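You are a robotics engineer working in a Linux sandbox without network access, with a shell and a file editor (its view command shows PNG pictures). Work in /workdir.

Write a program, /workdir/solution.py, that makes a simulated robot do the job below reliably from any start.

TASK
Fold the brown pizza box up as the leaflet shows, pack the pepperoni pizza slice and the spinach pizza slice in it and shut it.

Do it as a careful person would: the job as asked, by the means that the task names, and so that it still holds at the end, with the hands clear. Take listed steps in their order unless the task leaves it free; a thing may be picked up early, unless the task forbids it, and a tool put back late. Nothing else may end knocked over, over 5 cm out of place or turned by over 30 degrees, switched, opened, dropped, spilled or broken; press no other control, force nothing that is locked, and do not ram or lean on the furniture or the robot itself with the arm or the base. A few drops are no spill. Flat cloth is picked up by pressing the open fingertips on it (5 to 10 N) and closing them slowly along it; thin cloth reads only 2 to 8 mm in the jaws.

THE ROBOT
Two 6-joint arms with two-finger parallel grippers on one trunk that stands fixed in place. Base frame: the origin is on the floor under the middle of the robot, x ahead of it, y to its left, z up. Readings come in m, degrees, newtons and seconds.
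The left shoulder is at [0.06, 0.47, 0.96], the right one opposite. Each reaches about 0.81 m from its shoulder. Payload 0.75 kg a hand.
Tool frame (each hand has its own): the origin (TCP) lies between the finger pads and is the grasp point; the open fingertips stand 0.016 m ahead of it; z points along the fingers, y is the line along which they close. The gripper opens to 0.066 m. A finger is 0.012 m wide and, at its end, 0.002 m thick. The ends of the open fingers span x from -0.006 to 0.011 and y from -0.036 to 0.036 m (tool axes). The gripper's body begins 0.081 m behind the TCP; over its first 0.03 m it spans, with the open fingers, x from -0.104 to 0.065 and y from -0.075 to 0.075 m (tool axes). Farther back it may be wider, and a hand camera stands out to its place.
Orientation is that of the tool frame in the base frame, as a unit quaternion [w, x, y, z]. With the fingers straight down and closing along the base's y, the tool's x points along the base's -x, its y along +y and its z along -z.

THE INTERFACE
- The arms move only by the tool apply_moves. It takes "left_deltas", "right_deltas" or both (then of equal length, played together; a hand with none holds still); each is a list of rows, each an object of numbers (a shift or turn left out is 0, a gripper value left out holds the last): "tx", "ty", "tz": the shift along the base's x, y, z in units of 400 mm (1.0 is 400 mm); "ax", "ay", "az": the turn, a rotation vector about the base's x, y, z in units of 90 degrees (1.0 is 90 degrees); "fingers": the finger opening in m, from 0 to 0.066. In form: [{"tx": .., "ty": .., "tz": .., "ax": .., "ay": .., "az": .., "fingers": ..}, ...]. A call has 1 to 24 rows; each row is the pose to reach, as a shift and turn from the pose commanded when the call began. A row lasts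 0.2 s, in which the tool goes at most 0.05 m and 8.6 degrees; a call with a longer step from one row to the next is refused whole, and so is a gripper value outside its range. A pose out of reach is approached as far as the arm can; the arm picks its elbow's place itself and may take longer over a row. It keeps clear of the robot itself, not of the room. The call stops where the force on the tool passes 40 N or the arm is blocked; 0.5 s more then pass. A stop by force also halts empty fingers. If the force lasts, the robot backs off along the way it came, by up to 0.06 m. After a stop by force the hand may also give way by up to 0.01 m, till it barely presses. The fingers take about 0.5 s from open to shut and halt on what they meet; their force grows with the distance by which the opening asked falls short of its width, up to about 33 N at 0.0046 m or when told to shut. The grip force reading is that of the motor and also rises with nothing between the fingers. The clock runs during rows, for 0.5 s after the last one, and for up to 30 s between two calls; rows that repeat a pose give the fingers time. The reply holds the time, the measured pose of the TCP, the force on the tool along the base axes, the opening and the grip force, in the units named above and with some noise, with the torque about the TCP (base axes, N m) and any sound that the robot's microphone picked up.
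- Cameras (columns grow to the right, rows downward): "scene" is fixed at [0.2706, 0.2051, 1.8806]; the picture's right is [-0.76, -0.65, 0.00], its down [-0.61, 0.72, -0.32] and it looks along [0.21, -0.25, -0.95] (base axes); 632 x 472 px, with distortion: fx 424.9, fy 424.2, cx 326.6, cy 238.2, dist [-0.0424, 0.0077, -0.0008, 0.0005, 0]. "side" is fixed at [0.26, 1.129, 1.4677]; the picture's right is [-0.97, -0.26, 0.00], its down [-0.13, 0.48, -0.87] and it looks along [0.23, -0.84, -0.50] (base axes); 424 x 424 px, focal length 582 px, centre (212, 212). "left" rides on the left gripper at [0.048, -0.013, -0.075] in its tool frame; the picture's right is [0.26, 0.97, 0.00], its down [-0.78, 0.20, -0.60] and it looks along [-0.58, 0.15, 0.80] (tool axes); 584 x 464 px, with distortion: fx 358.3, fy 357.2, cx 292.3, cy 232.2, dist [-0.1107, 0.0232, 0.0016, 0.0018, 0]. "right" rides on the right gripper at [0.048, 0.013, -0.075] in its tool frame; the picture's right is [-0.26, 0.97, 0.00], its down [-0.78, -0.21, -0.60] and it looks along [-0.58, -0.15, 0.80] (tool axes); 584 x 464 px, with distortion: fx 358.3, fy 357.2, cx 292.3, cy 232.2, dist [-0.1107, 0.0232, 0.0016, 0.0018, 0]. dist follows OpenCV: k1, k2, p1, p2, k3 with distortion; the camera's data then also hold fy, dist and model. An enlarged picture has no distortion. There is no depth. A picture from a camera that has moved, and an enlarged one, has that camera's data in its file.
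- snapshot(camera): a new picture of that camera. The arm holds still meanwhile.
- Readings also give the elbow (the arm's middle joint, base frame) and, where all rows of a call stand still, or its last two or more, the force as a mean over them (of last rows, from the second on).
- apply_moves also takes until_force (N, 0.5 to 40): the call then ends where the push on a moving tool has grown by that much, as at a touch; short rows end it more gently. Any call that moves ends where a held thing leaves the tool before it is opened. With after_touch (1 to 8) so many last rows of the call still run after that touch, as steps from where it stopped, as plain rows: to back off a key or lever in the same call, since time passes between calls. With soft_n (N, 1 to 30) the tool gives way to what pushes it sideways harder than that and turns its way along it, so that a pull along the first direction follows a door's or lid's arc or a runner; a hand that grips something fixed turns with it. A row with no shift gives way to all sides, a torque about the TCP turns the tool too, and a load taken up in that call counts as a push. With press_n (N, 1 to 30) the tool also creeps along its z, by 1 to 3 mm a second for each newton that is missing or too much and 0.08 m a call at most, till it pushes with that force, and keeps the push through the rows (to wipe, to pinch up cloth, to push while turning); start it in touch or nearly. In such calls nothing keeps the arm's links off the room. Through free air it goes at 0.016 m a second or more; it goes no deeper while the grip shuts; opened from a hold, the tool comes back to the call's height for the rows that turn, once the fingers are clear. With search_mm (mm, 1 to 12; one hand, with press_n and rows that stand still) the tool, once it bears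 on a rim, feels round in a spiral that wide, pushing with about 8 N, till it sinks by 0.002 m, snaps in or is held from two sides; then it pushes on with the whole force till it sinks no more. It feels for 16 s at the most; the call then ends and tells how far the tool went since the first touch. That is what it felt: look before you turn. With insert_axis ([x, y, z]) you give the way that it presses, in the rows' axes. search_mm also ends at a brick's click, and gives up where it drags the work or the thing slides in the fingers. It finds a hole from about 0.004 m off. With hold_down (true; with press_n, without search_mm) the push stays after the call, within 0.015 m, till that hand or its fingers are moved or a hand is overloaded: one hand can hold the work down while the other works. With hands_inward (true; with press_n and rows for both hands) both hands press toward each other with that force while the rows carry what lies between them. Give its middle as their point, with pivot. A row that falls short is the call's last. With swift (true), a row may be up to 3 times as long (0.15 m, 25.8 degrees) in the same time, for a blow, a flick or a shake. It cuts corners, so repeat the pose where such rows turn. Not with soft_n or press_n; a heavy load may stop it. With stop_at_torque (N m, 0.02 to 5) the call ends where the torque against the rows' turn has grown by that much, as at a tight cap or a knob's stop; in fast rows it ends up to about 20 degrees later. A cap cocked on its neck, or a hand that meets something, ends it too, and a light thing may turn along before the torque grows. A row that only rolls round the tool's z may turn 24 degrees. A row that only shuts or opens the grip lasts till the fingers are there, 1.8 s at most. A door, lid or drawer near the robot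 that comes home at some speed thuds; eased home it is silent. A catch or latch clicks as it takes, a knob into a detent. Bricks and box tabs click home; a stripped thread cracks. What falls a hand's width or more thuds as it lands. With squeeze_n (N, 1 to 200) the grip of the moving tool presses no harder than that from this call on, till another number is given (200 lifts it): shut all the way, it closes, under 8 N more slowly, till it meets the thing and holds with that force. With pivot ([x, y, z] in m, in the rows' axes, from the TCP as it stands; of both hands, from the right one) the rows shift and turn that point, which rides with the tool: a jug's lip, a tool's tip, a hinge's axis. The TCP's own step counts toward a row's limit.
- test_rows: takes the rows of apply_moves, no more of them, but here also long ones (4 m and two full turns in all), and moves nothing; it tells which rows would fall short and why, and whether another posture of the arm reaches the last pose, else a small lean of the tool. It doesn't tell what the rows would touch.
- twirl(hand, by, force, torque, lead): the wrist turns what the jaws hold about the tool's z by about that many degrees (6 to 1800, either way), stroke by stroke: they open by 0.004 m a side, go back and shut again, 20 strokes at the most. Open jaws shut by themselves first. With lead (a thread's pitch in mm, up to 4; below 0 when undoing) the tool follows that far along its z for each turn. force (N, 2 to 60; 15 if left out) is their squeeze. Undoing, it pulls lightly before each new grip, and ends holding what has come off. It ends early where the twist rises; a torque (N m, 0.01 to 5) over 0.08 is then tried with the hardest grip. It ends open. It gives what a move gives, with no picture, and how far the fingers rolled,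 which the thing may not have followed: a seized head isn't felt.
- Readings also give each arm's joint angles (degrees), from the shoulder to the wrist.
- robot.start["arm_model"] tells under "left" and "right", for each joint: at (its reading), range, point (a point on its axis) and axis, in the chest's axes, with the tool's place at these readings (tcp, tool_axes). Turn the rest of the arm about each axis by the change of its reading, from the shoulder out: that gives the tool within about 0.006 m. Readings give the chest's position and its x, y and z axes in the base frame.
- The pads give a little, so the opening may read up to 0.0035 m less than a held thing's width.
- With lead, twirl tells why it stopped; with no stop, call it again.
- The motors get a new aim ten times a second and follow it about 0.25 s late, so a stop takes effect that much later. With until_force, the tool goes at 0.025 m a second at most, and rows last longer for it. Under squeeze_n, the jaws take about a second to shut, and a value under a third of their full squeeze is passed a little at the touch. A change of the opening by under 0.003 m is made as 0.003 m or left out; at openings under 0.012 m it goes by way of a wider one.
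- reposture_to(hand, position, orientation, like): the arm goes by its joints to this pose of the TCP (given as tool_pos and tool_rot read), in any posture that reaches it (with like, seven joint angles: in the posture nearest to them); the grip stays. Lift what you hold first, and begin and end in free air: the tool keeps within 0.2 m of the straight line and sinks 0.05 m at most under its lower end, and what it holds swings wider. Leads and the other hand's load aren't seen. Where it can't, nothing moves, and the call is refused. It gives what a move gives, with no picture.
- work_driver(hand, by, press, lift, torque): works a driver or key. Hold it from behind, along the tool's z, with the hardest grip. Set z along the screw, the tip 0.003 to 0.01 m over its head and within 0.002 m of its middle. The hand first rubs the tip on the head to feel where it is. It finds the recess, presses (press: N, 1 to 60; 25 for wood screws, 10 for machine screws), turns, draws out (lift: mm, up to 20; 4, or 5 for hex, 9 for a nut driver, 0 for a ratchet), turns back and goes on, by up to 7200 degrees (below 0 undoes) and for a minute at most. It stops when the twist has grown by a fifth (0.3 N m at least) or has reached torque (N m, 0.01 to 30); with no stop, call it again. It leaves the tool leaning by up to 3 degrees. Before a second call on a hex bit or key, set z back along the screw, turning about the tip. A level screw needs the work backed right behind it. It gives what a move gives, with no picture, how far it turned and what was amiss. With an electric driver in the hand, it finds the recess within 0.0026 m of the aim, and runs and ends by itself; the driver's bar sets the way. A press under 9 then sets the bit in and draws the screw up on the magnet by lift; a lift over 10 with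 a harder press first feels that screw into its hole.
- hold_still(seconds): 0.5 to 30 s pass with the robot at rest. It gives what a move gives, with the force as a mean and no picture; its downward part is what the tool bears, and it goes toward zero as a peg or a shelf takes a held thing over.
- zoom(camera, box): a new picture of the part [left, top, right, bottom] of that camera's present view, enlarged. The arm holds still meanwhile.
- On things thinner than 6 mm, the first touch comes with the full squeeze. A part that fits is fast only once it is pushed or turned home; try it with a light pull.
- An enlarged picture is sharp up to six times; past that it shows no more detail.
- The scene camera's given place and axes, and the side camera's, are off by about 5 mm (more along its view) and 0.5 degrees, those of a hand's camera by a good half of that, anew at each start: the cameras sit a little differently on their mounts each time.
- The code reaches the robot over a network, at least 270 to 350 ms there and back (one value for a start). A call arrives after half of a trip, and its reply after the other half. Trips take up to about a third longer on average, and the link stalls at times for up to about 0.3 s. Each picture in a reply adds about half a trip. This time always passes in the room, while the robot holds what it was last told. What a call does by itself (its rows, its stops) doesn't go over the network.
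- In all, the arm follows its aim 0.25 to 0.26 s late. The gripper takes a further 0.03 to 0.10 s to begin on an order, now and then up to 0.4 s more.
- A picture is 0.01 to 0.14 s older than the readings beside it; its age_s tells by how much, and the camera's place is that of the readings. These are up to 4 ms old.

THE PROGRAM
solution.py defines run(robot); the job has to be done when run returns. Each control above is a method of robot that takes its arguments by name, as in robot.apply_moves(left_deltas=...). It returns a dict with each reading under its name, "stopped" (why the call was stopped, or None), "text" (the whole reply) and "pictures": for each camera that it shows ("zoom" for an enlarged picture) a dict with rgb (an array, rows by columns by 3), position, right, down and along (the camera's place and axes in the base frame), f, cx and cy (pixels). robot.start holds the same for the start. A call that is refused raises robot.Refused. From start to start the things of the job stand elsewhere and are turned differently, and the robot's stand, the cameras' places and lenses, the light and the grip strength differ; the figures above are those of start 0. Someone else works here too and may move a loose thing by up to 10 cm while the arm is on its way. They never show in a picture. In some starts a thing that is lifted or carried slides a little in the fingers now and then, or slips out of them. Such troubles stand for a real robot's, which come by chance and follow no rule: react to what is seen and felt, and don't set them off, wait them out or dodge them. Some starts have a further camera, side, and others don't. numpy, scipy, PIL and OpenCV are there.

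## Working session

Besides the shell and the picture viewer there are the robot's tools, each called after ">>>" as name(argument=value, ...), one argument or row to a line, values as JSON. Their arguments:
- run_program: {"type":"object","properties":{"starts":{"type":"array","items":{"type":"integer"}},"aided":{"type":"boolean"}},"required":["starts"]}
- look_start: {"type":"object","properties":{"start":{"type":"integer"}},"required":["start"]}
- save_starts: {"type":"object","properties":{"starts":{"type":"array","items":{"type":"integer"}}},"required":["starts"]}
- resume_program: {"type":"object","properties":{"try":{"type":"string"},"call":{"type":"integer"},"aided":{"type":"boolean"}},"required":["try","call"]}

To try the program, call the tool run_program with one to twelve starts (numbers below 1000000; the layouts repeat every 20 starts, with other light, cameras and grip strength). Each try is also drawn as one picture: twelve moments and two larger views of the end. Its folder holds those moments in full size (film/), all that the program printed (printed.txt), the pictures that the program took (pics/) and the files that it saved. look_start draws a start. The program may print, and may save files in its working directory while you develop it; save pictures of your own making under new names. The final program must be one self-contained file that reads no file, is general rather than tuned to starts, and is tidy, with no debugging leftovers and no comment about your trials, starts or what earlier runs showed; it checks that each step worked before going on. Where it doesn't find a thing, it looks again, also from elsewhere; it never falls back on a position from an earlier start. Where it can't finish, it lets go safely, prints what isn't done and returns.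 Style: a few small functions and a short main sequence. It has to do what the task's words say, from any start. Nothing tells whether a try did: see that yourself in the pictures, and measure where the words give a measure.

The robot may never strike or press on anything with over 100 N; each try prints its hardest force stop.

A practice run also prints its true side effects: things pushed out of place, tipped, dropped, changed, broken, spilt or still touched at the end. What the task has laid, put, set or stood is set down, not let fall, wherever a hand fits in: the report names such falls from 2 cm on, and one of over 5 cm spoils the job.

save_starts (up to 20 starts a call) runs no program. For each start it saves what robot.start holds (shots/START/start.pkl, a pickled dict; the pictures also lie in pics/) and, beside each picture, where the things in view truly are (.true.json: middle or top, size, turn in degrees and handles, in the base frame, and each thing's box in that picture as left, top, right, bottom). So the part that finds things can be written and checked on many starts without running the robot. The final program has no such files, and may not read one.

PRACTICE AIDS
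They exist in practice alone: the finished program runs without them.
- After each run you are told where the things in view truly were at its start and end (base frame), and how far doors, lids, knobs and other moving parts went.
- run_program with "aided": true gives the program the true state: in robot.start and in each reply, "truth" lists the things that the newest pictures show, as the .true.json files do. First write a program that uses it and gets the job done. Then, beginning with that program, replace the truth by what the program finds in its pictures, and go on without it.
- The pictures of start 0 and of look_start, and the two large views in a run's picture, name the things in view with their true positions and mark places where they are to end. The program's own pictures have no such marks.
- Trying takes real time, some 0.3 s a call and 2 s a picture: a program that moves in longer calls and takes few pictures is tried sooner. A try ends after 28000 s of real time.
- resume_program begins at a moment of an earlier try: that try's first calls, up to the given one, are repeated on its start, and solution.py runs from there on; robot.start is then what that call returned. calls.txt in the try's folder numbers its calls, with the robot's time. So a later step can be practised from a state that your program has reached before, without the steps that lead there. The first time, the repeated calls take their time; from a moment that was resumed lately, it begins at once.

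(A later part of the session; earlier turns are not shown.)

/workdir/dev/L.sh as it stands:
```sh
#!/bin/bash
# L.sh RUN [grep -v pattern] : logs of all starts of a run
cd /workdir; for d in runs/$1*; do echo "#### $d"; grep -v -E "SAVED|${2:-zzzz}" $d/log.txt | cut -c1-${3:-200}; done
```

```bash
cd /workdir; dev/L.sh 076 confirm 200 | tail -150
```

```text
[196]   look (0.439,0.191,-181) 0.98 d=[-0.4  2.8] 0.2 left side=86/80
== 2 fold_ear left front
[199]   look (0.439,0.191,-181) 0.98 d=[0.3 2.9] 0.3 
[210]   look (0.389,0.226,-180) 0.96 d=[0.6 2. ] 0.2 
[223] bent: lfe=156 ls=85 ([0.381, 0.222], -178, 0) l[-3 -5  2]F[ 3 -6 -5]w3 r[1 3 1]F[-1  0  9]w0
[228]   look (0.384,0.226,-179) 0.93 d=[-1.   2.6] 0.0 left front ear=116/88
== 3 fold_ear left back
[233]   look (0.384,0.225,-179) 0.96 d=[-0.9  2.4] 0.0 
[246] bent: lbe=156 lfe=89 ([0.387, 0.225], -179, 0) l[5 3 1]F[ 7 -3 -4]w3 r[1 2 1]F[-3 -4 10]w0
[251]   look (0.385,0.227,-179) 0.98 d=[-0.5  2. ] 0.1 left back ear=87/90
== 4 fold_ear right front
[256]   look (0.385,0.227,-179) 0.95 d=[-0.6  2. ] 0.1 
[269] bent: lbe=90 ls=83 rfe=158 rs=87 ([0.397, 0.225], -182, 0) l[ 0 -4  1]F[-7  3  1]w2 r[0 3 1]F[-2 -3 10]w0
[274]   look (0.390,0.229,-180) 0.97 d=[-1.6  2.9] -0.3 right front ear=92/88
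== 5 fold_ear right back
[279]   look (0.390,0.229,-180) 0.95 d=[-1.5  2.8] -0.3 
[292] bent: rbe=158 rfe=88 rs=84 ([0.394, 0.227], -181, 0) l[-2  2  0]F[-9  6  6]w3 r[1 2 1]F[-2 -4 10]w0
[297]   look (0.391,0.230,-180) 0.95 d=[-1.3  2.4] -0.1 right back ear=92/90
== 6 crease_front
[302]   look (0.391,0.230,-180) 0.97 d=[-0.9  1.9] -0.2 
[313]   look (0.400,0.080,-187) 0.93 d=[-1.2  3.9] -0.2 
[323] risen: fw=79 iw=5 lbe=88 rbe=87 wt=6 ([0.401, 0.077], -187, 0) l[-1  1 -2]F[ 1  1 14]w45 r[ 2 -2 -1]F[ -8 -14   2]w13
[338] creased: fw=9 iw=10 wt=84 ([0.401, 0.077], -187, 0) l[-1  1 -2]F[ 1  0 15]w45 r[ 1 -1 -3]F[-2 -7  4]w12
[347]   look (0.400,0.080,-187) 0.94 d=[-0.9  2.9] -0.1 front wall=33/nan
== 7 roll_front
[348]   look (0.400,0.080,-187) 0.94 d=[-1.   2.8] -0.1 
[357] risen: fw=78 iw=4 wt=67 ([0.401, 0.077], -187, 0) l[-1  1 -2]F[-3  1 15]w45 r[ 3 -2  0]F[ -7 -10   3]w66
[375] rolled [ 2.  -0.6 -2.1]: fw=90 iw=50 ls=90 rfe=90 rs=90 wt=97 ([0.401, 0.076], -187, 0) l[-1  1 -2]F[ 3 -1 14]w45 r[0 2 1]F[-10 -10   5]w29
[378] pinched: iw=69 wt=92 ([0.401, 0.076], -187, 0) l[-1  1 -2]F[ 2 -1 16]w45 r[0 4 4]F[ -7 -12   4]w19
[380] rocked: iw=109 ls=88 rs=88 wt=70 ([0.4, 0.076], -187, 0) l[-2  0 -2]F[ 2  0 15]w45 r[-1  1 -1]F[12 16 -8]w14
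[382] astride: wt=72 ([0.4, 0.075], -187, 0) l[-2 -1 -2]F[ 2  0 15]w45 r[-1 -1  2]F[-12 -18   8]w8
HEARD 383 ['heard: click, click']
[384] down: iw=98 wt=82 ([0.4, 0.075], -187, 0) l[-2 -1 -2]F[ 1  0 14]w45 r[ -3  -2 -14]F[ 2  4 12]w9
[386] open:  ([0.4, 0.075], -187, 0) l[-2 -1 -2]F[ 1 -1 15]w45 r[ -3  -5 -14]F[ 0 -1 -3]w30
[394]   look (0.399,0.078,-187) 0.98 d=[-1.1  3.1] 0.1 front wall=93/nan
== 8 lock_front
[395]   look (0.399,0.078,-187) 0.98 d=[-1.5  3.1] 0.0 
[401] pressed: iw=90 wt=89 ([0.4, 0.075], -187, 0) r[-1  0 -2]F[ 0 -1 26]w50
== 9 raise_back
[404]   look (0.398,0.078,-187) 0.98 d=[-1.8  2.9] -0.1 
[415]   look (0.402,0.086,-181) 0.98 d=[-0.6  3. ] 0.5 
[425] up: lbe=90 l=42 ([0.404, 0.083], -181, 2) l[2 0 1]F[-5  8  1]w66 r[0 0 1]F[ 1 -1 21]w60
[427]   look (0.403,0.087,-181) 0.95 d=[-1.3  3.6] 0.5 back wall=45/nan lid=19/20
== 10 crease_wing left
[428]   look (0.403,0.086,-181) 0.93 d=[-0.5  3.1] 0.5 back wall=43/nan lid=20/20
[436] bent: f=-6 lw=113 l=20 ([0.404, 0.083], -181, 0) l[ 0 -2  2]F[-6  2  0]w2 r[0 0 1]F[ 0  0 21]w60
[440]   look (0.403,0.086,-181) 0.98 d=[-1.4  3.2] 0.2 left wing=71/65 back wall=42/nan lid=21/20
== 11 crease_wing right
[441]   look (0.403,0.086,-181) 0.89 d=[-1.4  2.9] 0.2 back wall=42/nan lid=21/20
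[450] bent: lw=65 rbe=90 rw=113 ([0.404, 0.083], -181, 0) l[-1 -1  0]F[10 -5 -2]w2 r[0 0 1]F[ 0  0 21]w60
[454]   look (0.403,0.086,-181) 0.95 d=[-0.9  3.5] 0.2 right wing=69/65 back wall=46/nan lid=17/20
== 12 crease_flap
[455]   look (0.403,0.086,-181) 0.93 d=[-1.4  2.9] 0.0 back wall=36/nan lid=27/20
[464] bent: bw=40 f=120 l=23 rw=65 ([0.404, 0.083], -181, 0) l[-1 -1  0]F[-4  6  4]w2 r[0 0 1]F[ 0  0 21]w60
[468]   look (0.402,0.085,-181) 0.90 d=[-1.6  2.2] 0.2 flap=103/70 back wall=34/nan lid=27/19
== 13 pack pepperoni -43
[474]   look (0.403,0.085,-181) 0.94 d=[-0.9  2.3] 0.4 back wall=37/nan lid=24/19
[485]   look (0.419,0.003,-160) 0.94 d=[-0.9  4.4] 0.0 back wall=40/nan lid=19/nan
[486]   pepperoni (0.570,-0.242,19) 0.93 d=[-4.5  7.5] 0.4 
[489]   hand (0.570,-0.246,19) 0.91 d=[-4.5  4.3] 0.2 
[495] put: l=19 ([0.42, -0.001], -160, 0) r[-1  0  1]F[-4 -6  6]w46
[500]   look (0.419,0.004,-160) 0.93 d=[-1.   4.6] -0.0 back wall=39/nan lid=20/nan
[501]   pepperoni (0.414,0.045,20) 0.93 d=[-4.4  1.2] 0.2 
== 14 pack spinach 27
[502]   look (0.419,0.003,-160) 0.93 d=[-0.9  4.5] 0.0 back wall=40/nan lid=19/nan
[503]   pepperoni (0.414,0.045,20) 0.93 d=[-4.3  1.2] 0.2 
[503]   spinach (0.698,-0.205,12) 0.93 d=[-6.7  7.1] 0.1 
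[506]   hand (0.698,-0.208,12) 0.74 d=[-7.1  4.4] -0.0 
[512] put:  ([0.42, -0.001], -160, 0) r[0 2 2]F[-5 -9  6]w43
[517]   look (0.419,0.004,-160) 0.93 d=[-1.   4.6] 0.1 back wall=40/nan lid=19/nan
[518]   pepperoni (0.413,0.048,19) 0.93 d=[-4.1  1.2] 0.5 
[518]   spinach (0.452,-0.012,20) 0.93 d=[-4.4  2.2] 0.1 
== 15 shut
[519]   look (0.419,0.003,-160) 0.93 d=[-0.9  4.5] 0.1 back wall=40/nan lid=19/nan
[530]   look (0.417,0.035,-160) 0.94 d=[-1.2  4.9] 0.4 back wall=37/nan lid=22/nan
[537] swung: f=70 iw=92 l=31 wt=87 ([0.418, 0.03], -160, 0) l[1 2 0]F[-9  4  2]w0 r[-1  2  1]F[-6 -4 22]w60
[542] beside: bw=86 ([0.418, 0.03], -160, 0) l[ 0 -1  2]F[-10   5   2]w0 r[-1  0  1]F[ 6 17 -1]w66
[548] clasped [-3.7 -1.4 -0. ]: lw=96 l=54 rw=103 ([0.419, 0.028], -154, 0) l[-3 -2  1]F[-8  7  4]w0 r[3 0 4]F[ 5  9 -2]w66
[550] unclasped: lw=87 rw=87 ([0.415, 0.025], -154, 0) l[1 1 0]F[-7  3  3]w0 r[1 1 3]F[ 6 11 -4]w66
[558] round: bw=91 l=63 ([0.422, 0.025], -150, 0) l[ 3 -1  1]F[-3  3  3]w60 r[-1  1  1]F[-10 -10  -1]w66
[579] home: f=91 l=90 ([0.43, 0.032], -159, 0) l[-1  0 -1]F[-2  1  0]w60 r[ 1 -2  2]F[-10 -11   3]w55
[587]   look (0.428,0.036,-159) 0.85 d=[-1.9  4.2] -0.1 back wall=90/nan lid=97/nan
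[588] end:  ([0.43, 0.032], -159, 0) 
#### runs/076_start4
[4]   look (0.497,0.228,-24) 0.87 d=[  1.5 -18.5] -0.4 
[6]   look (0.497,0.228,-24) 0.97 d=[  1.6 -18.5] -0.4 
TEXT 9 ["left joints allow a turn about the tool's z of: [170.0, -170.0]"]
[44] left [ 0.2 -0.  -0.2  2.9 -1.7  0.2 -1.9 -9.  -1.3 -0.1  0.1 -0.9  0.3  5.   0.2 -0.  -0. ] [0.84 0.83 0.84 0.85 0.78 0.83 0.77 0.88 0.93 0.87]:  ([0.495, 0.246], -24, 0) 
[45]   look (0.497,0.228,-24) 0.99 d=[  1.6 -18.5] -0.4 
TEXT 48 ["right joints allow a turn about the tool's z of: [110.0, -230.0]"]
[83] right [ -0.6   0.8   0.1  -1.   -3.5   2.2 -19.9 -10.8   1.1   0.4  -0.4  -0.9   0.6   1.    0.1  -0.    0. ] [0.9  0.93 0.94 0.96 0.83 0.96 0.91 0.89 0.92 0.94]:  ([0.495, 0.246], -24, 0) 
edge 0.35200000000000015
== 0 fold_side right
[84]   look (0.507,0.237,-24) 0.98 d=[12.5 -8.5] -0.4 
[96]   look (0.492,0.251,-11) 0.98 d=[12.4 -8.3] -1.2 
[108]   look (0.459,0.238,-6) 0.99 d=[12.8 -7.7] -0.5 
[120]   look (0.454,0.242,-3) 0.98 d=[13.  -7.8] -1.2 
[132]   look (0.444,0.237,-2) 0.98 d=[13.  -6.8] -0.7 
[139] scooped: rs=40 ([0.435, 0.243], -1, 1) l[1 0 2]F[ 0 -2 -4]w2
[147] bent: rbe=-13 rfe=-13 rs=141 ([0.432, 0.242], -1, 0) l[ 0 -1  4]F[-2  1  9]w3
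[151]   look (0.445,0.235,-2) 0.93 d=[12.4 -7.2] -1.1 right side=81/80
== 1 fold_side left
[154]   look (0.445,0.235,-2) 0.98 d=[12.4 -7.2] -1.1 
[166]   look (0.441,0.190,-181) 0.98 d=[12.2 -9.3] -0.3 
[173] scooped: ls=39 rs=82 ([0.427, 0.198], -180, 2) l[0 0 1]F[ 0 -2 -4]w2
[181] bent: lbe=-12 lfe=-12 ls=141 ([0.432, 0.198], -181, 0) l[ 0 -1  4]F[-9  4 10]w3
[185]   look (0.443,0.190,-181) 0.95 d=[12.6 -8.9] -1.2 left side=80/80
== 2 fold_ear left front
[188]   look (0.442,0.190,-181) 0.98 d=[12.3 -8.9] -1.2 
[199]   look (0.392,0.224,-180) 0.98 d=[13.3 -8.4] -1.1 
[212] bent: lfe=156 ls=85 ([0.369, 0.229], -176, 0) l[-2 -4  1]F[ 5 -8 -5]w3 r[0 2 0]F[-3 -4  8]w0
[217]   look (0.387,0.223,-178) 0.96 d=[13.6 -8.3] -1.1 left front ear=80/88
== 3 fold_ear left back
[222]   look (0.386,0.223,-178) 0.98 d=[13.3 -8.3] -1.1 
[235] bent: lbe=153 lfe=88 ls=83 ([0.374, 0.232], -177, 0) l[4 8 1]F[6 1 0]w4 r[-1  2  0]F[-3 -4 10]w0
[240]   look (0.387,0.223,-178) 0.95 d=[12.9 -8.8] -0.7 left back ear=92/90
== 4 fold_ear right front
[245]   look (0.387,0.223,-178) 0.98 d=[12.9 -8.9] -0.7 
[258] bent: lbe=90 rfe=160 rs=87 ([0.386, 0.232], -180, 0) l[ 2 -1  0]F[-8  5  3]w2 r[1 2 0]F[-1 -3 11]w0
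[263]   look (0.396,0.224,-180) 0.90 d=[12.7 -8.3] -1.2 right front ear=39/87
FAILED the right front ear has not stayed folded
[264] failed: rfe=87 rs=83 ([0.383, 0.232], -179, 0) l[-2  0  1]F[ 3 -4 -6]w20 r[-1  1  2]F[-1  2 -6]w0
#### runs/076_start9
[4]   look (0.482,0.200,6) 0.94 d=[ 3.7 -2.7] -0.4 
[6]   look (0.482,0.200,6) 0.98 d=[ 3.7 -2.8] -0.4 
TEXT 9 ["left joints allow a turn about the tool's z of: [170.0, -170.0]"]
[44] left [-0.4  0.6  0.1  2.4  1.5  3.7 12.4  1.1 -0.3 -0.5 -0.4 -2.8  1.4  2.6 -0.   0.3 -0.1] [0.9  0.91 0.85 0.79 0.96 0.62 0.94 0.91 0.95 0.8 ]:  ([0.478, 0.203], 6, 0) 
[45]   look (0.482,0.200,6) 0.98 d=[ 3.6 -2.8] -0.4 
TEXT 48 ["right joints allow a turn about the tool's z of: [120.0, -220.0]"]
[83] right [ 0.   0.4 -0.7 -0.8  3.5  1.2 11.  -0.7 -1.2  0.3  0.4 -2.9 -1.8  0.4 -0.1 -0.2  0. ] [0.97 0.93 0.97 0.97 0.85 0.95 0.96 0.98 0.92 0.9 ]:  ([0.478, 0.203], 6, 0) 
edge 0.34300000000000014
== 0 fold_side right
[84]   look (0.470,0.200,6) 0.98 d=[-8.1 -3.1] -0.4 
[96]   look (0.436,0.231,2) 0.98 d=[-6.9 -2.7] 0.1 
[103] scooped: rs=42 ([0.446, 0.234], 2, 0) l[1 0 1]F[ 2 -3 -6]w2
[111] bent: rbe=-13 rfe=-13 rs=141 ([0.444, 0.233], 2, 0) l[ 0 -2  3]F[-10   4   9]w3
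[115]   look (0.437,0.230,2) 0.96 d=[-7.3 -3.5] -0.3 right side=82/80
== 1 fold_side left
[118]   look (0.437,0.231,2) 0.93 d=[-7.1 -3.4] -0.3 
[130]   look (0.432,0.190,-181) 0.91 d=[-6.2 -4.3] -0.1 
[137] scooped: ls=41 rs=82 ([0.441, 0.193], -181, 1) l[0 0 2]F[ 1 -4 -4]w2
[145] bent: lbe=-15 lfe=-15 ls=142 ([0.438, 0.191], -181, 0) l[-1 -1  3]F[-8  4  8]w3
[149]   look (0.435,0.188,-181) 0.93 d=[-5.4 -4.3] 0.3 left side=81/80
== 2 fold_ear left front
[152]   look (0.434,0.188,-181) 0.90 d=[-5.6 -4.4] 0.2 
[163]   look (0.384,0.226,-180) 0.79 d=[-5.2 -4.2] -0.1 
[176] bent: lfe=156 ls=84 ([0.382, 0.228], -178, 0) l[-1 -4  2]F[ 5 -8 -5]w4 r[ 2  1 -1]F[-1 -1  7]w0
[181]   look (0.381,0.225,-179) 0.80 d=[-4.6 -4.5] 0.1 left front ear=42/88
FAILED the left front ear has not stayed folded
[182] failed: lfe=89 ([0.386, 0.23], -179, 0) l[-1 -3  1]F[ 2 -1 -5]w20 r[2 2 4]F[ 1  1 -6]w0
```

```bash
cd /workdir; cat src/a_arm.py
```

```text
"""Folds the pizza box, packs the two slices in it and shuts it."""
import re
from dataclasses import dataclass, field, replace

import cv2
import numpy as np
from scipy.ndimage import gaussian_filter, map_coordinates
from scipy.optimize import least_squares
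from scipy.spatial.transform import Rotation

TABLE = .74                        # height of the table top
TIP = .016                         # the fingertips stand this far ahead of the TCP
WRIST = .2                         # and the wrist this far behind it
OPEN = .066
SET = 4                            # seconds that a crease needs to set
UP = np.array([0., 0, 1])
SIDES = {'left': 1, 'right': -1}
FLIPS = 1, -1                      # a hand can do most things either way round


class Failed(Exception):
    """A step that did not work."""


# ---------------------------------------------------------------- geometry (metres and degrees)

def vec(*values):
    return np.array(values, float)


def turn(rotation_vector):
    return cv2.Rodrigues(np.radians(np.array(rotation_vector, float)))[0]


def turn_z(angle):
    return turn([0, 0, angle])


def angle_of(R):
    return np.degrees(Rotation.from_matrix(R).as_rotvec())


def frame(z, y):
    """The tool's axes, from the way that the fingers point and the line along which they close."""
    z = z / np.linalg.norm(z)
    y = y - z * (y @ z)
    y = y / np.linalg.norm(y)
    return np.c_[np.cross(y, z), y, z]


def slanted(bearing, steep, roll=0):
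    """Fingers that point down toward a bearing; unrolled, they are side by side."""
    return turn_z(bearing) @ turn([0, 90 + steep, 0]) @ turn_z(roll)


@dataclass(frozen=True)
class Pose:
    """An aim for a hand: the TCP, the tool's axes, the opening (None keeps it) and the force to lean on with."""
    p: np.ndarray
    R: np.ndarray
    fingers: float = None
    push: np.ndarray = field(default_factory=lambda: np.zeros(3))

    def but(self, **changes):
        return replace(self, **changes)

    def away(self, up=0., back=0.):
        return Pose(self.p + up * UP - back * self.R[:, 2], self.R, self.fingers)

    def toward(self, other, share):
        return Pose(self.p + share * (other.p - self.p), turn(share * angle_of(other.R @ self.R.T)) @ self.R,
                    other.fingers, self.push + share * (other.push - self.push))

    def steps_to(self, other, step, degrees):
        return int(np.ceil(max(np.linalg.norm(other.p - self.p) / step, np.linalg.norm(other.push - self.push) / 3,
                               np.linalg.norm(angle_of(other.R @ self.R.T)) / degrees, .01)))


def tips_at(point, R, fingers=None, side=0):
    """The pose that has the tip of one finger (side -1 or 1), or the middle between the tips, at a point."""
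    return Pose(point - R @ vec(0, side * (fingers or 0) / 2, TIP), R, fingers)


# ---------------------------------------------------------------- the arms

JOINTS = [0, 1, 3, 4, 5, 6]
STIFFNESS = vec(72, 220, 170, 60, 65, 12)      # N m per radian
SAG = vec(0, 2.3, 1.7, 2, 1, 0)                # degrees for each metre of the hand's lever
LAG = vec([.12, .15, .35, .2, .22, .15], [0, 1.4, .35, .5, .6, 0])    # friction: degrees, and more by the lever
# How far off the readings may be: joints (degrees), shoulder (mm, degrees), camera mount (mm, degrees).
FLAWS = vec(1.2, .8, .8, 2.5, 2.5, 2.5, 12, 12, 4, .5, .5, 3, 3, 3, .4, .4, .4)
HULL = vec(*[(x, y, z) for z in (-.081, -.111) for x, w in ((.02, .075), (-.02, .075), (-.104, .025)) for y in (w, -w)],
           (.062, 0, -.065), (.035, 0, -.2), (-.035, 0, -.2), (0, .035, -.2), (0, -.035, -.2))
TRUNK = vec([-1, -1, 0], [.184, 1, .839])


class Arm:
    """One arm: where its hand truly is, and what to tell the soft joints so that it comes to a pose."""

    def __init__(self, name, start):
        model = start['arm_model'][name]
        self.name, self.flaws = name, np.zeros(len(FLAWS))
        self.axis, self.point, self.zero, self.range = (vec(*model[key])[JOINTS] for key in ('axis', 'point', 'at', 'range'))
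        self.axis /= np.linalg.norm(self.axis, axis=1)[:, None]
        self.point += start['chest position']
        self.tool = vec(*model['tcp']) + start['chest position'], Rotation.from_matrix(vec(*model['tool_axes']).T).as_matrix()
        self.read(start)
        self.sent = self.reading
        self.restart(self.width)

    def read(self, reply):
        position, rotation, joints, self.width = (reply[f'{self.name}_{key}'] for key in (
            'tool_pos', 'tool_rot', 'joint angles', 'gripper_width'))
        self.joints = vec(*joints)[JOINTS]
        self.reading = Pose(vec(*position), Rotation.from_quat(np.roll(rotation, -1)).as_matrix())

    def restart(self, fingers):
        """Takes the present pose for the aim."""
        self.aim, self.q, self.drift = self.pose.but(fingers=fingers), self.joints.copy(), np.zeros(6)

    @property
    def pose(self):
        p, R, _ = self.true(self.joints)
        return Pose(p + self.reading.p - self.chain(self.joints)[0], R)

    def chain(self, q):
        """The TCP, the tool's axes and their change per degree of each joint, as the robot reckons them."""
        R, t, axes, points = np.eye(3), np.zeros(3), [], []
        for axis, point, angle in zip(self.axis, self.point, q - self.zero):
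            axes.append(R @ axis)
            points.append(R @ point + t)
            Q = turn(axis * angle)
            t, R = t + R @ (point - Q @ point), R @ Q
        p = R @ self.tool[0] + t
        return p, R @ self.tool[1], np.c_[np.radians(np.cross(axes, p - points)), axes].T

    def true(self, q):
        p, R, J = self.chain(q + self.flaws[:6])
        Q, shoulder = turn([*self.flaws[9:11], 0]), self.point[1]
        return shoulder + Q @ (p - shoulder) + self.flaws[6:9] / 1000, Q @ R, J

    def solve(self, pose, q):
        """The joint angles near q for a pose, or None where it is out of reach."""
        weight, (low, high) = vec(1, 1, 1, .003, .003, .003), self.range.T
        for _ in range(30):
            p, R, J = self.true(q)
            miss, J = np.r_[pose.p - p, angle_of(pose.R @ R.T)] * weight, J * weight[:, None]
            if np.linalg.norm(miss) < 1e-4:
                break
            step = np.linalg.solve(J.T @ J + 2e-8 * np.eye(6), J.T @ miss)
            q = np.clip(q + step * min(1, 20 / abs(step).max()), low, high)
        return q if np.linalg.norm(miss) < .003 else None

    def command(self, pose):
        """The pose to send, allowing for the joints' offsets, sag and friction and for the push that is wanted."""
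        q = self.solve(pose, self.q)
        if q is None:
            raise Failed(f'the {self.name} hand does not reach {pose.p.round(2)}')
        self.drift, self.q = np.clip(self.drift + (q - self.q) / .15, -1, 1), q
        J = np.degrees(self.chain(q)[2][:3])
        lead = SAG * J[2] + (LAG[0] + LAG[1] * abs(J[2])) * self.drift + np.degrees(J.T @ pose.push / STIFFNESS)
        return Pose(*self.chain(np.clip(q + lead, *self.range.T))[:2], pose.fingers)

    def shortfall(self):
        """The force that would take the hand the rest of the way to its aim."""
        J = np.degrees(self.chain(self.q)[2][:3])
        return np.linalg.solve(J / STIFFNESS @ J.T, self.aim.p - self.pose.p)

    def seeds(self, pose):
        """Joint angles that come near a pose, with the wrist bent either way."""
        q, wrist = np.r_[0, 30, 80, 0, 0, 0.], pose.p - WRIST * pose.R[:, 2]
        for _ in range(12):
            p, R, J = self.true(q)
            lever = J[:3, :3] - np.radians(np.cross(J[3:, :3].T, WRIST * R[:, 2])).T
            q[:3] = np.clip(q[:3] + np.clip(np.linalg.solve(lever, wrist - p + WRIST * R[:, 2]), -20, 20), *self.range[:3].T)
        _, R, J = self.true(q)
        axes = frame(J[3:, 3], J[3:, 4])
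        twist, bend, roll = Rotation.from_matrix(axes.T @ pose.R @ R.T @ axes).as_euler('ZYZ', degrees=True)
        return [np.r_[q[:3], twist, bend, roll], np.r_[q[:3], twist % 360 - 180, -bend, roll % 360 - 180]]

    def posture(self, path, obstacles):
        """How well the arm can follow a path, and the joint angles to begin it with (None if it cannot)."""
        poses, best = path[:1], (-np.inf, None)
        for a, b in zip(path, path[1:]):
            n = a.steps_to(b, .04, 8)
            poses += [a.toward(b, (i + 1) / n) for i in range(n)]
        body = np.vstack([pose.p + HULL @ pose.R.T for pose in poses])
        if any(((body > low) & (body < high)).all(1).any() for low, high in obstacles):
            return best
        for seed in self.seeds(poses[0]):
            track = [seed]
            for pose in poses:
                track.append(self.solve(pose, track[-1]))
                if track[-1] is None:
                    break
            else:
                track = vec(*track[1:])
                room = np.minimum(track - self.range[:, 0], self.range[:, 1] - track).min(0) / [10, 3, 3, 12, 6, 12]
                calm = 25 / (1 + abs(np.diff(track, axis=0, prepend=track[:1])).max())
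                score = min(room.min(), calm, abs(track[:, 4]).min() / 8 - 1, 2) - abs(track[0] - self.q).sum() / 2000
                best = max(best, (score, track[0]), key=lambda option: option[0])
        return best

    def row(self, pose):
        values = np.r_[(pose.p - self.sent.p) / .4, angle_of(pose.R @ self.sent.R.T) / 90]
        row = dict(zip(('tx', 'ty', 'tz', 'ax', 'ay', 'az'), values.tolist()))
        return row if pose.fingers is None else row | {'fingers': float(np.clip(pose.fingers, 0, OPEN))}


class Body:
    """The link to the robot, and what its two hands have in common."""

    def __init__(self, robot):
        self.robot, self.heard = robot, ''
        self.hands = Hand('left', self), Hand('right', self)
        self.obstacles = [TRUNK]

    def ask(self, control, **arguments):
        try:
            return getattr(self.robot, control)(**arguments)
        except self.robot.Refused as refusal:
            raise Failed(f'the robot refused {control}: {refusal}')

    def call(self, control, sent, **arguments):
        """Runs a control that leaves the hands with these commands, unless it is stopped; tells why it was."""
        reply = self.ask(control, **arguments)
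        stop = reply['stopped'] or ' '.join(re.findall('.*out of reach.*', reply['text']))
        for hand in self.hands:
            hand.read(reply)
            hand.sent = hand.reading if stop else sent.get(hand, hand.sent)
        self.heard += ' '.join(re.findall('heard:.*', reply['text']))
        return stop

    def move(self, paths, step=.03, degrees=6, wait=0., squeeze=None, slides=8):
        """Moves hands together through their lists of poses, and waits at the end for some seconds."""
        rows = []
        for aims in zip(*paths.values()):
            legs = [(hand, hand.aim, aim) for hand, aim in zip(paths, aims)]
            n = max(old.steps_to(new, step, degrees) for _, old, new in legs)
            rows += [{hand: hand.command(old.toward(new, (i + 1) / n)) for hand, old, new in legs} for i in range(n)]
            for hand, old, new in legs:
                hand.aim = new.but(fingers=old.fingers) if new.fingers is None else new
        self.play(rows + rows[-1:] * round(wait / .2), {'squeeze_n': squeeze} if squeeze else {}, slides)

    def follow(self, paths, force):
        """Keeps hands to their paths against a load, leaning on it as hard as is needed, up to this force."""
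        pushes = {hand: hand.aim.push for hand in paths}
        for aims in zip(*paths.values()):
            for _ in range(3):
                self.move({hand: [aim.but(push=pushes[hand])] for hand, aim in zip(paths, aims)}, step=.005)
                for hand in paths:
                    push = pushes[hand] + .7 * hand.shortfall()
                    pushes[hand] = push * force / max(force, np.linalg.norm(push))
                if all(np.linalg.norm(hand.aim.p - hand.pose.p) < .003 for hand in paths):
                    break

    def play(self, rows, options, slides):
        """Sends rows of poses. Card that slides in the fingers stops a call and slackens both arms: so often, it goes on."""
        idle = {}
        while rows:
            last, part = {hand: hand.sent for hand in rows[0] | idle}, []
            while rows and len(part) < 24:
                row = idle | rows[0]
                n = max(last[hand].steps_to(row[hand], .047, 8.2) for hand in row)
                last = {hand: last[hand].toward(row[hand], 1 / n) for hand in row}
                part.append(last)
                rows = rows[n == 1:]
            commands = {hand: hand.sent.but(fingers=None) for hand in self.hands} | last
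            deltas = {f'{hand.name}_deltas': [hand.row(row[hand]) for row in part] for hand in last}
            stop = self.call('apply_moves', commands, **deltas, **options)
            if stop and ('held thing' not in stop or not slides):
                raise Failed(f'a move was stopped: {stop}')
            if stop:
                idle, slides, rows = commands, slides - 1, part[int(re.search(r'\d+', stop)[0]) - 1:] + rows


class Hand(Arm):
    """Moves one arm along paths of true poses."""

    def __init__(self, name, body):
        super().__init__(name, body.robot.start)
        self.body, self.free_air = body, TABLE + .15

    def move(self, path, **how):
        self.body.move({self: path if isinstance(path, list) else [path]}, **how)

    def grip(self, width, squeeze=None, wait=.8):
        """Sets the fingers where the hand is, and gives the opening that they come to."""
        self.move(self.aim.but(fingers=width), squeeze=squeeze, wait=wait)
        return self.width

    def pinch(self, squeeze):
        if not .001 < self.grip(0, squeeze, wait=1.2) < .015:
            raise Failed(f'the {self.name} hand missed the card')

    def release(self, width):
        self.grip(width, wait=.4)
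        self.move(self.aim.away(back=.06), step=.025)

    def lift(self):
        self.move([self.aim.away(), self.aim.away(.08)], step=.025)

    def aloft(self, pose):
        """The pose in free air over another, drawn toward the shoulder where the arm would be stretched."""
        high = pose.away(max(0, self.free_air - pose.p[2]))
        x, y, z = high.p - WRIST * high.R[:, 2] - self.point[1]
        return high.but(p=high.p - vec(x, y, 0) * max(0, 1 - np.sqrt(.585 ** 2 - z * z) / np.hypot(x, y)))

    def begin(self, ways):
        """Of several ways to do a thing, each a list of paths, takes the one that suits the arm and goes above its start."""
        postures = [self.posture(sum(way, [self.aloft(way[0][0])]), self.body.obstacles) for way in ways]
        (_, q), way = max(zip(postures, ways), key=lambda option: option[0][0])
        if q is None:
            raise Failed(f'the {self.name} hand has no way to {way[0][0].p.round(2)}')
        if self.aim.p[2] < self.free_air - .01:
            self.move(self.aloft(self.aim))
        p, R, _ = self.chain(q)
        stop = self.body.call('reposture_to', {self: Pose(p, R)}, hand=self.name, position=p.tolist(), like=np.insert(q, 2, 0).tolist(),
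                              orientation=np.roll(Rotation.from_matrix(R).as_quat(), 1).tolist())
        if stop:
            raise Failed(f'the {self.name} arm was stopped on its way: {stop}')
        self.aim, self.q, self.drift = self.aloft(way[0][0]).but(fingers=self.aim.fingers), q, np.sign(q - self.q)
        return way

    def park(self):
        """Takes the hand out of the scene camera's view of the work."""
        spot = Pose(vec(.28, .64 * SIDES[self.name], 1.03), slanted(0, 90))
        if np.linalg.norm(self.aim.p - spot.p) > .08:
            self.begin([[[spot]]])
```

```bash
cd /workdir; cat src/b_box.py src/c_sight.py
```

```text
# ---------------------------------------------------------------- the things

def mirrored(half):
    return half + [(-x, y) for x, y in half[::-1]]


def blank_panels():
    """The blank in mm, from the middle of its base, y toward the front wall: parent, hinge (point, axis), outline."""
    panels = {
        'base': (None, None, mirrored([(91.5, -96.7), (91.5, 96.5)])),
        'front wall': ('base', (0, 96.5, 1, 0), mirrored([(92.9, 96.5), (92.9, 144.6)])),
        'wall top': ('front wall', (0, 144.6, 1, 0), mirrored([(88.5, 144.6), (88.5, 151.4)])),
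        'inner wall': ('wall top', (0, 151.4, 1, 0), mirrored([(88.5, 151.4), (85.1, 196.7)])),
        'back wall': ('base', (0, -96.7, -1, 0), mirrored([(91.5, -144.8), (91.5, -96.7)])),
        'lid': ('back wall', (0, -144.8, -1, 0), mirrored([(87.3, -327.5), (87.3, -144.8)])),
        'flap': ('lid', (0, -327.5, -1, 0), mirrored([(69.8, -367.3), (81.6, -327.5)])),
    }
    for side, k in SIDES.items():
        for name, parent, (x, y, ax, ay), corners in (
                ('side', 'base', (91.5, 0, 0, -1), [(91.5, -93.4), (139.6, -93.4), (139.6, 93.4), (91.5, 93.4)]),
                ('front ear', f'{side} side', (0, 93.4, 1, 0),
                 [(95.1, 93.4), (137.4, 93.4), (137.4, 132.6), (127.4, 152.3), (95.1, 152.3)]),
                ('back ear', f'{side} side', (0, -93.4, -1, 0),
                 [(95.1, -148.7), (127.2, -148.7), (137.3, -129.3), (137.3, -93.4), (95.1, -93.4)]),
                ('wing', 'lid', (87.3, 0, 0, -1),
                 [(87.3, -321.7), (126.6, -305.7), (126.6, -195.5), (119, -180), (110.7, -167), (96.7, -154.4), (87.3, -151.5)]),
                ('tab', 'inner wall', (0, 0, 0, 0), [(67.7, 196.7), (65.3, 199.7), (35, 199.7), (32.7, 196.7)])):
            panels[f'{side} {name}'] = parent, (k * x, y, ax, k * ay), [(k * u, v) for u, v in corners]
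    return panels


PANELS = blank_panels()
CARD = 3                           # mm
SLABS = {name: vec(*[(x, y, z) for z in (CARD / 2, -CARD / 2) for x, y in panel[2]]) / 1000 for name, panel in PANELS.items()}
SLICE = vec(.1, .052, .022)
CHEESE = vec(*[(x, y, 0) for x, y in mirrored([(45.5, -21.5), (45.5, 21.5)])]) / 1000
BOARD = TABLE + .012


@dataclass(frozen=True)
class Thing:
    """Something that lies level: its middle and how it is turned."""
    x: float
    y: float
    yaw: float
    z: float = TABLE
    folds: dict = field(default_factory=dict)

    def at(self, x, y, yaw):
        return replace(self, x=x, y=y, yaw=yaw)

    def bent(self, folds):
        return replace(self, folds=self.folds | folds)

    def angle(self, panel):
        return self.folds.get(panel, 0.)

    def point(self, x=0., y=0., z=0.):
        """The place of a point that is given in mm in the thing's own axes."""
        return vec(self.x, self.y, self.z) + turn_z(self.yaw) @ vec(x, y, z) / 1000

    def off(self, other):
        """How far, at most, its main part lies from that of another."""
        return np.hypot(self.x - other.x, self.y - other.y) + .1 * np.radians(abs(self.yaw - other.yaw))


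class Slice(Thing):
    def solids(self):
        return [self.point(z=SLICE[2] * 1000) + CHEESE @ turn_z(self.yaw).T]

    @staticmethod
    def tint(r, g, b):
        """Higher on the cheese than on the rim of sauce round it."""
        return np.clip(np.log(g / r), -1.1, -.3)


class Box(Thing):
    def place(self, panel):
        """The turn and the shift that take a panel from its place in the flat blank to where it is."""
        parent, hinge, _ = PANELS[panel]
        if parent is None:
            return turn_z(self.yaw), self.point(z=CARD / 2)
        R, t = self.place(parent)
        Q, pivot = turn(vec(*hinge[2:], 0) * self.angle(panel)), vec(*hinge[:2], 0) / 1000
        return R @ Q, t + R @ (pivot - Q @ pivot)

    def on(self, panel, x, y, z=0.):
        """The place of a point of a panel, given in mm as in the flat blank."""
        R, t = self.place(panel)
        return t + R @ vec(x, y, z) / 1000

    def hold(self, panel, angle, xy, along, flip):
        """Fingers on the two faces of a panel that is folded this far; their tips are at xy and point along."""
        box = self.bent({panel: angle})
        R = box.place(panel)[0]
        return tips_at(box.on(panel, *xy), frame(R @ vec(*along, 0), flip * R[:, 2]))

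    def facing(self, bearing, steep, roll=0):
        return slanted(self.yaw + bearing, steep, roll)

    def swung(self, total):
        """The box with its lid brought round this far from lying flat; the back wall takes its share."""
        wall = min(89., .68 * total)
        return self.bent({'back wall': wall, 'lid': total - wall})

    def solids(self):
        return [t + SLABS[panel] @ R.T for panel in PANELS for R, t in [self.place(panel)]]

    @staticmethod
    def tint(r, g, b):
        """Higher on brown card than on the table and the floor."""
        return np.log(r * r / (g * b))


# ---------------------------------------------------------------- seeing

class View:
    """A picture without distortion, with the place of its camera."""

    def __init__(self, picture):
        self.R = Rotation.from_matrix(np.c_[picture['right'], picture['down'], picture['along']]).as_matrix()
        self.p, self.size = vec(*picture['position']), vec(*picture['rgb'].shape[1::-1])
        self.K = vec([picture['f'], 0, picture['cx'] - .5], [0, picture.get('fy', picture['f']), picture['cy'] - .5], [0, 0, 1])
        rgb = np.ascontiguousarray(picture['rgb'])
        if picture.get('dist') is not None:
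            rgb = cv2.undistort(rgb, self.K, vec(*picture['dist']))
        self.rgb = np.moveaxis(gaussian_filter(rgb + 8., (.7, .7, 0)), 2, 0)
        r, g, b = self.rgb
        self.green = np.log(g * g / (r * b))
        black = (self.rgb.max(0) < .4 * np.percentile(r, 90)) & (self.green < .17) & (r < 1.25 * b)
        self.robot = cv2.morphologyEx(black.astype('u1'), cv2.MORPH_OPEN, np.ones((5, 5)))

    def project(self, points):
        ahead = (points - self.p) @ self.R
        return ahead[..., :2] / np.maximum(ahead[..., 2:], .001) * np.diag(self.K)[:2] + self.K[:2, 2]

    def scale(self, points):
        """Pixels to a millimetre."""
        return self.K[0, 0] / 1000 / np.linalg.norm(points - self.p, axis=-1)

    def ground(self, pixel, height):
        ray = self.R @ np.linalg.solve(self.K, np.r_[pixel, 1])
        return self.p + ray * (height - self.p[2]) / ray[2]


def sample(image, pixels, outside=0.):
    return map_coordinates(image, [pixels[..., 1], pixels[..., 0]], output=float, order=1, cval=outside)


def outline(view, thing, gap=.004):
    """Points on a thing's silhouette, as weights on its corners, and the way out of it in the picture."""
    solids = thing.solids()
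    corners, ends = np.vstack(solids), np.cumsum([len(solid) for solid in solids])
    pixels, mask, weights, normals = view.project(corners), np.zeros_like(view.robot), [], []
    for own in np.split(np.arange(len(corners)), ends[:-1]):
        hull = own[cv2.convexHull(pixels[own].astype('f4'), returnPoints=False)[:, 0]]
        cv2.fillConvexPoly(mask, np.round(pixels[hull] * 16).astype('i4'), 1, shift=4)
        for a, b in zip(hull, np.roll(hull, -1)):
            n = int(np.linalg.norm(corners[b] - corners[a]) / gap)
            share, along = (np.arange(n) + .5) / max(n, 1), pixels[b] - pixels[a]
            weights.append(np.zeros((n, len(corners))))
            weights[-1][:, a], weights[-1][:, b] = 1 - share, share
            normals += [vec(along[1], -along[0]) / np.linalg.norm(along)] * n
    weights, normals = np.vstack(weights), vec(*normals)
    points = weights @ corners
    beyond = view.project(points) + normals * (1.5 + vec([0], [2], [4]) * view.scale(points))[..., None]
    free = (sample(mask, beyond, 1).max(0) < .5) & ((points - view.p) @ view.R[:, 2] > .05)
    return weights[free], normals[free]


def edges(view, thing, reach):
    """Seeks the thing's edges within some mm of its outline: weights, normals, pixels and the share that was found."""
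    weights, normals = outline(view, thing)
    points = weights @ np.vstack(thing.solids())
    offsets = np.linspace(-1, 1, 41)
    ways = normals * (reach * view.scale(points) + 1)[:, None]
    lines = view.project(points)[:, None] + offsets[:, None] * ways[:, None]
    tint, half = thing.tint(*view.rgb), 1.5 * normals[:, None]
    fall = sample(tint, lines - half) - sample(tint, lines + half)
    hidden = np.maximum(sample(view.robot, lines - 2 * half, 1), sample(view.robot, lines + 2 * half, 1)) > 0
    peak = (fall >= np.roll(fall, 1, 1)) & (fall >= np.roll(fall, -1, 1)) & (abs(offsets) < 1) & ~hidden
    score = np.minimum(fall, .4 + fall / 4) * peak * (1 - offsets ** 2 / 2)
    found, seen = score.max(1) > .07, ~hidden[:, 20]
    pixels = lines[np.arange(len(lines)), score.argmax(1)]
    return weights[found], normals[found], pixels[found], (found & seen).sum() / (seen.sum() + 5)


def misses(view, solids, found):
    """By how many mm the edges that were found lie off those of the solids."""
    weights, normals, pixels, _ = found
    points = weights @ np.vstack(solids)
    return ((view.project(points) - pixels) * normals).sum(1) / view.scale(points)


def middle_of(thing):
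    corners = np.vstack(thing.solids())
    return (corners.min(0) + corners.max(0)) / 2


def search(view, thing, reach, turns):
    """Shifts the thing by up to reach, and turns it, to where its outline fits the picture best."""
    middle = middle_of(thing)
    cell = max(1., (3 if isinstance(thing, Box) else 1) * view.scale(middle))
    n = int(reach * 1000 * view.scale(middle) / cell)
    shrink = lambda image: cv2.resize(image, None, fx=1 / cell, fy=1 / cell, interpolation=cv2.INTER_AREA)
    slope = np.dstack(np.gradient(gaussian_filter(shrink(thing.tint(*view.rgb)), 1))[::-1])
    slope *= (cv2.dilate(shrink(view.robot), np.ones((3, 3))) == 0)[..., None] / (.05 + np.linalg.norm(slope, axis=2, keepdims=True))
    slope, best = np.pad(slope, ((n + 2, n + 2), (n + 2, n + 2), (0, 0))), (-np.inf, thing)
    for angle in turns:
        x, y, _ = middle + turn_z(angle) @ (thing.point() - middle)
        turned = thing.at(x, y, thing.yaw + angle)
        weights, normals = outline(view, turned, .008)
        cells = (view.project(weights @ np.vstack(turned.solids())) / cell).astype(int) + 1
        fit = np.zeros((2 * n + 1, 2 * n + 1))
        for (u, v), normal in zip(cells + 1, normals):
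            fit -= slope[v:v + 2 * n + 1, u:u + 2 * n + 1] @ normal
        if fit.max() > best[0]:
            shift = (vec(*np.unravel_index(fit.argmax(), fit.shape))[::-1] - n) * cell
            dx, dy, _ = view.ground(view.project(middle) + shift, middle[2]) - middle
            best = fit.max(), turned.at(x + dx, y + dy, turned.yaw)
    return best[1]


def refine(view, thing, folds=(), reaches=(8, 5, 3, 2)):
    """Fits the thing's place, and these folds, to the edges; also gives the share of its outline that fits."""
    def varied(v):
        moved = thing.at(thing.x + v[0] / 1000, thing.y + v[1] / 1000, thing.yaw + v[2])
        return moved.bent({panel: thing.angle(panel) + change for panel, change in zip(folds, v[3:])})

    v = np.zeros(3 + len(folds))
    for reach in reaches:
        found = edges(view, varied(v), reach)
        v = least_squares(lambda v: np.r_[misses(view, varied(v).solids(), found), v / 20], v, loss='cauchy', f_scale=reach / 4).x
    return varied(v), found[3]


def scan(view, box, panel):
    """The box with one panel folded as far as fits the picture best; where nothing tells, as far as it was."""
    return max((box.bent({panel: angle}) for angle in np.r_[box.angle(panel), 0:96:3.]),
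               key=lambda bent: edges(view, bent, 3)[3] - abs(bent.angle(panel) - box.angle(panel)) / 3000)


def locate(view, thing, reach, folds=()):
    """The better of two fits: from where the thing should be, and from where a search within reach puts it."""
    turns = np.linspace(-250, 250, 1 + 2 * round(reach * 60)) * reach
    fits = []
    for start in thing, search(view, thing, reach, turns):
        for panel in folds:
            start = scan(view, refine(view, start, reaches=(6, 4))[0], panel)
        fits.append(refine(view, start, folds))
    return max(fits, key=lambda fit: fit[1])


def mounted(arm, view):
    """Ties a hand's picture to the arm's joint angles."""
    p, R, _ = arm.chain(arm.joints)
    view.mount = arm.joints, R.T @ (view.p - p), R.T @ view.R
    place_camera(arm, view)
    return view


def place_camera(arm, view):
    """Puts a hand's picture where the arm's flaws, as far as they are known, say that it was taken."""
    joints, offset, axes = view.mount
    p, R, _ = arm.true(joints)
    view.p, view.R = p + R @ (offset + arm.flaws[11:14] / 1000), R @ turn(arm.flaws[14:]) @ axes


def fit_flaws(arm, sights, reach):
    """Fits the arm's flaws to its pictures of the box; each sight is a picture, the box, and the box as it shows."""
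    matches = [(view, box.solids(), edges(view, shown, reach)) for view, box, shown in sights]

    def errors(flaws):
        arm.flaws = flaws
        for view, _, _ in matches:
            place_camera(arm, view)
        miss = np.concatenate([misses(*match) for match in matches]) / (reach / 4)
        return np.r_[np.arcsinh(miss) / 3, flaws / FLAWS]

    errors(least_squares(errors, arm.flaws, x_scale=FLAWS).x)
    return [found[3] for _, _, found in matches]


def fit_scene_camera(view, box):
    """The shift and the turn about the box that bring the scene camera to the right height and slant."""
    p, R, pivot, v = view.p, view.R, box.point(), np.zeros(6)

    def errors(v):
        Q = turn(v[3:])
        view.p, view.R = pivot + Q @ (p - pivot) + v[:3] / 1000, Q @ R
        return np.r_[np.arcsinh(misses(view, box.solids(), found) / (reach / 4)) / 3, v / [5, 5, 10, .5, .5, .5]]

    for reach in (6, 3, 2):
        found = edges(view, box, reach)
        v = least_squares(errors, v).x
        errors(v)
    return view.p, view.R @ R.T
```

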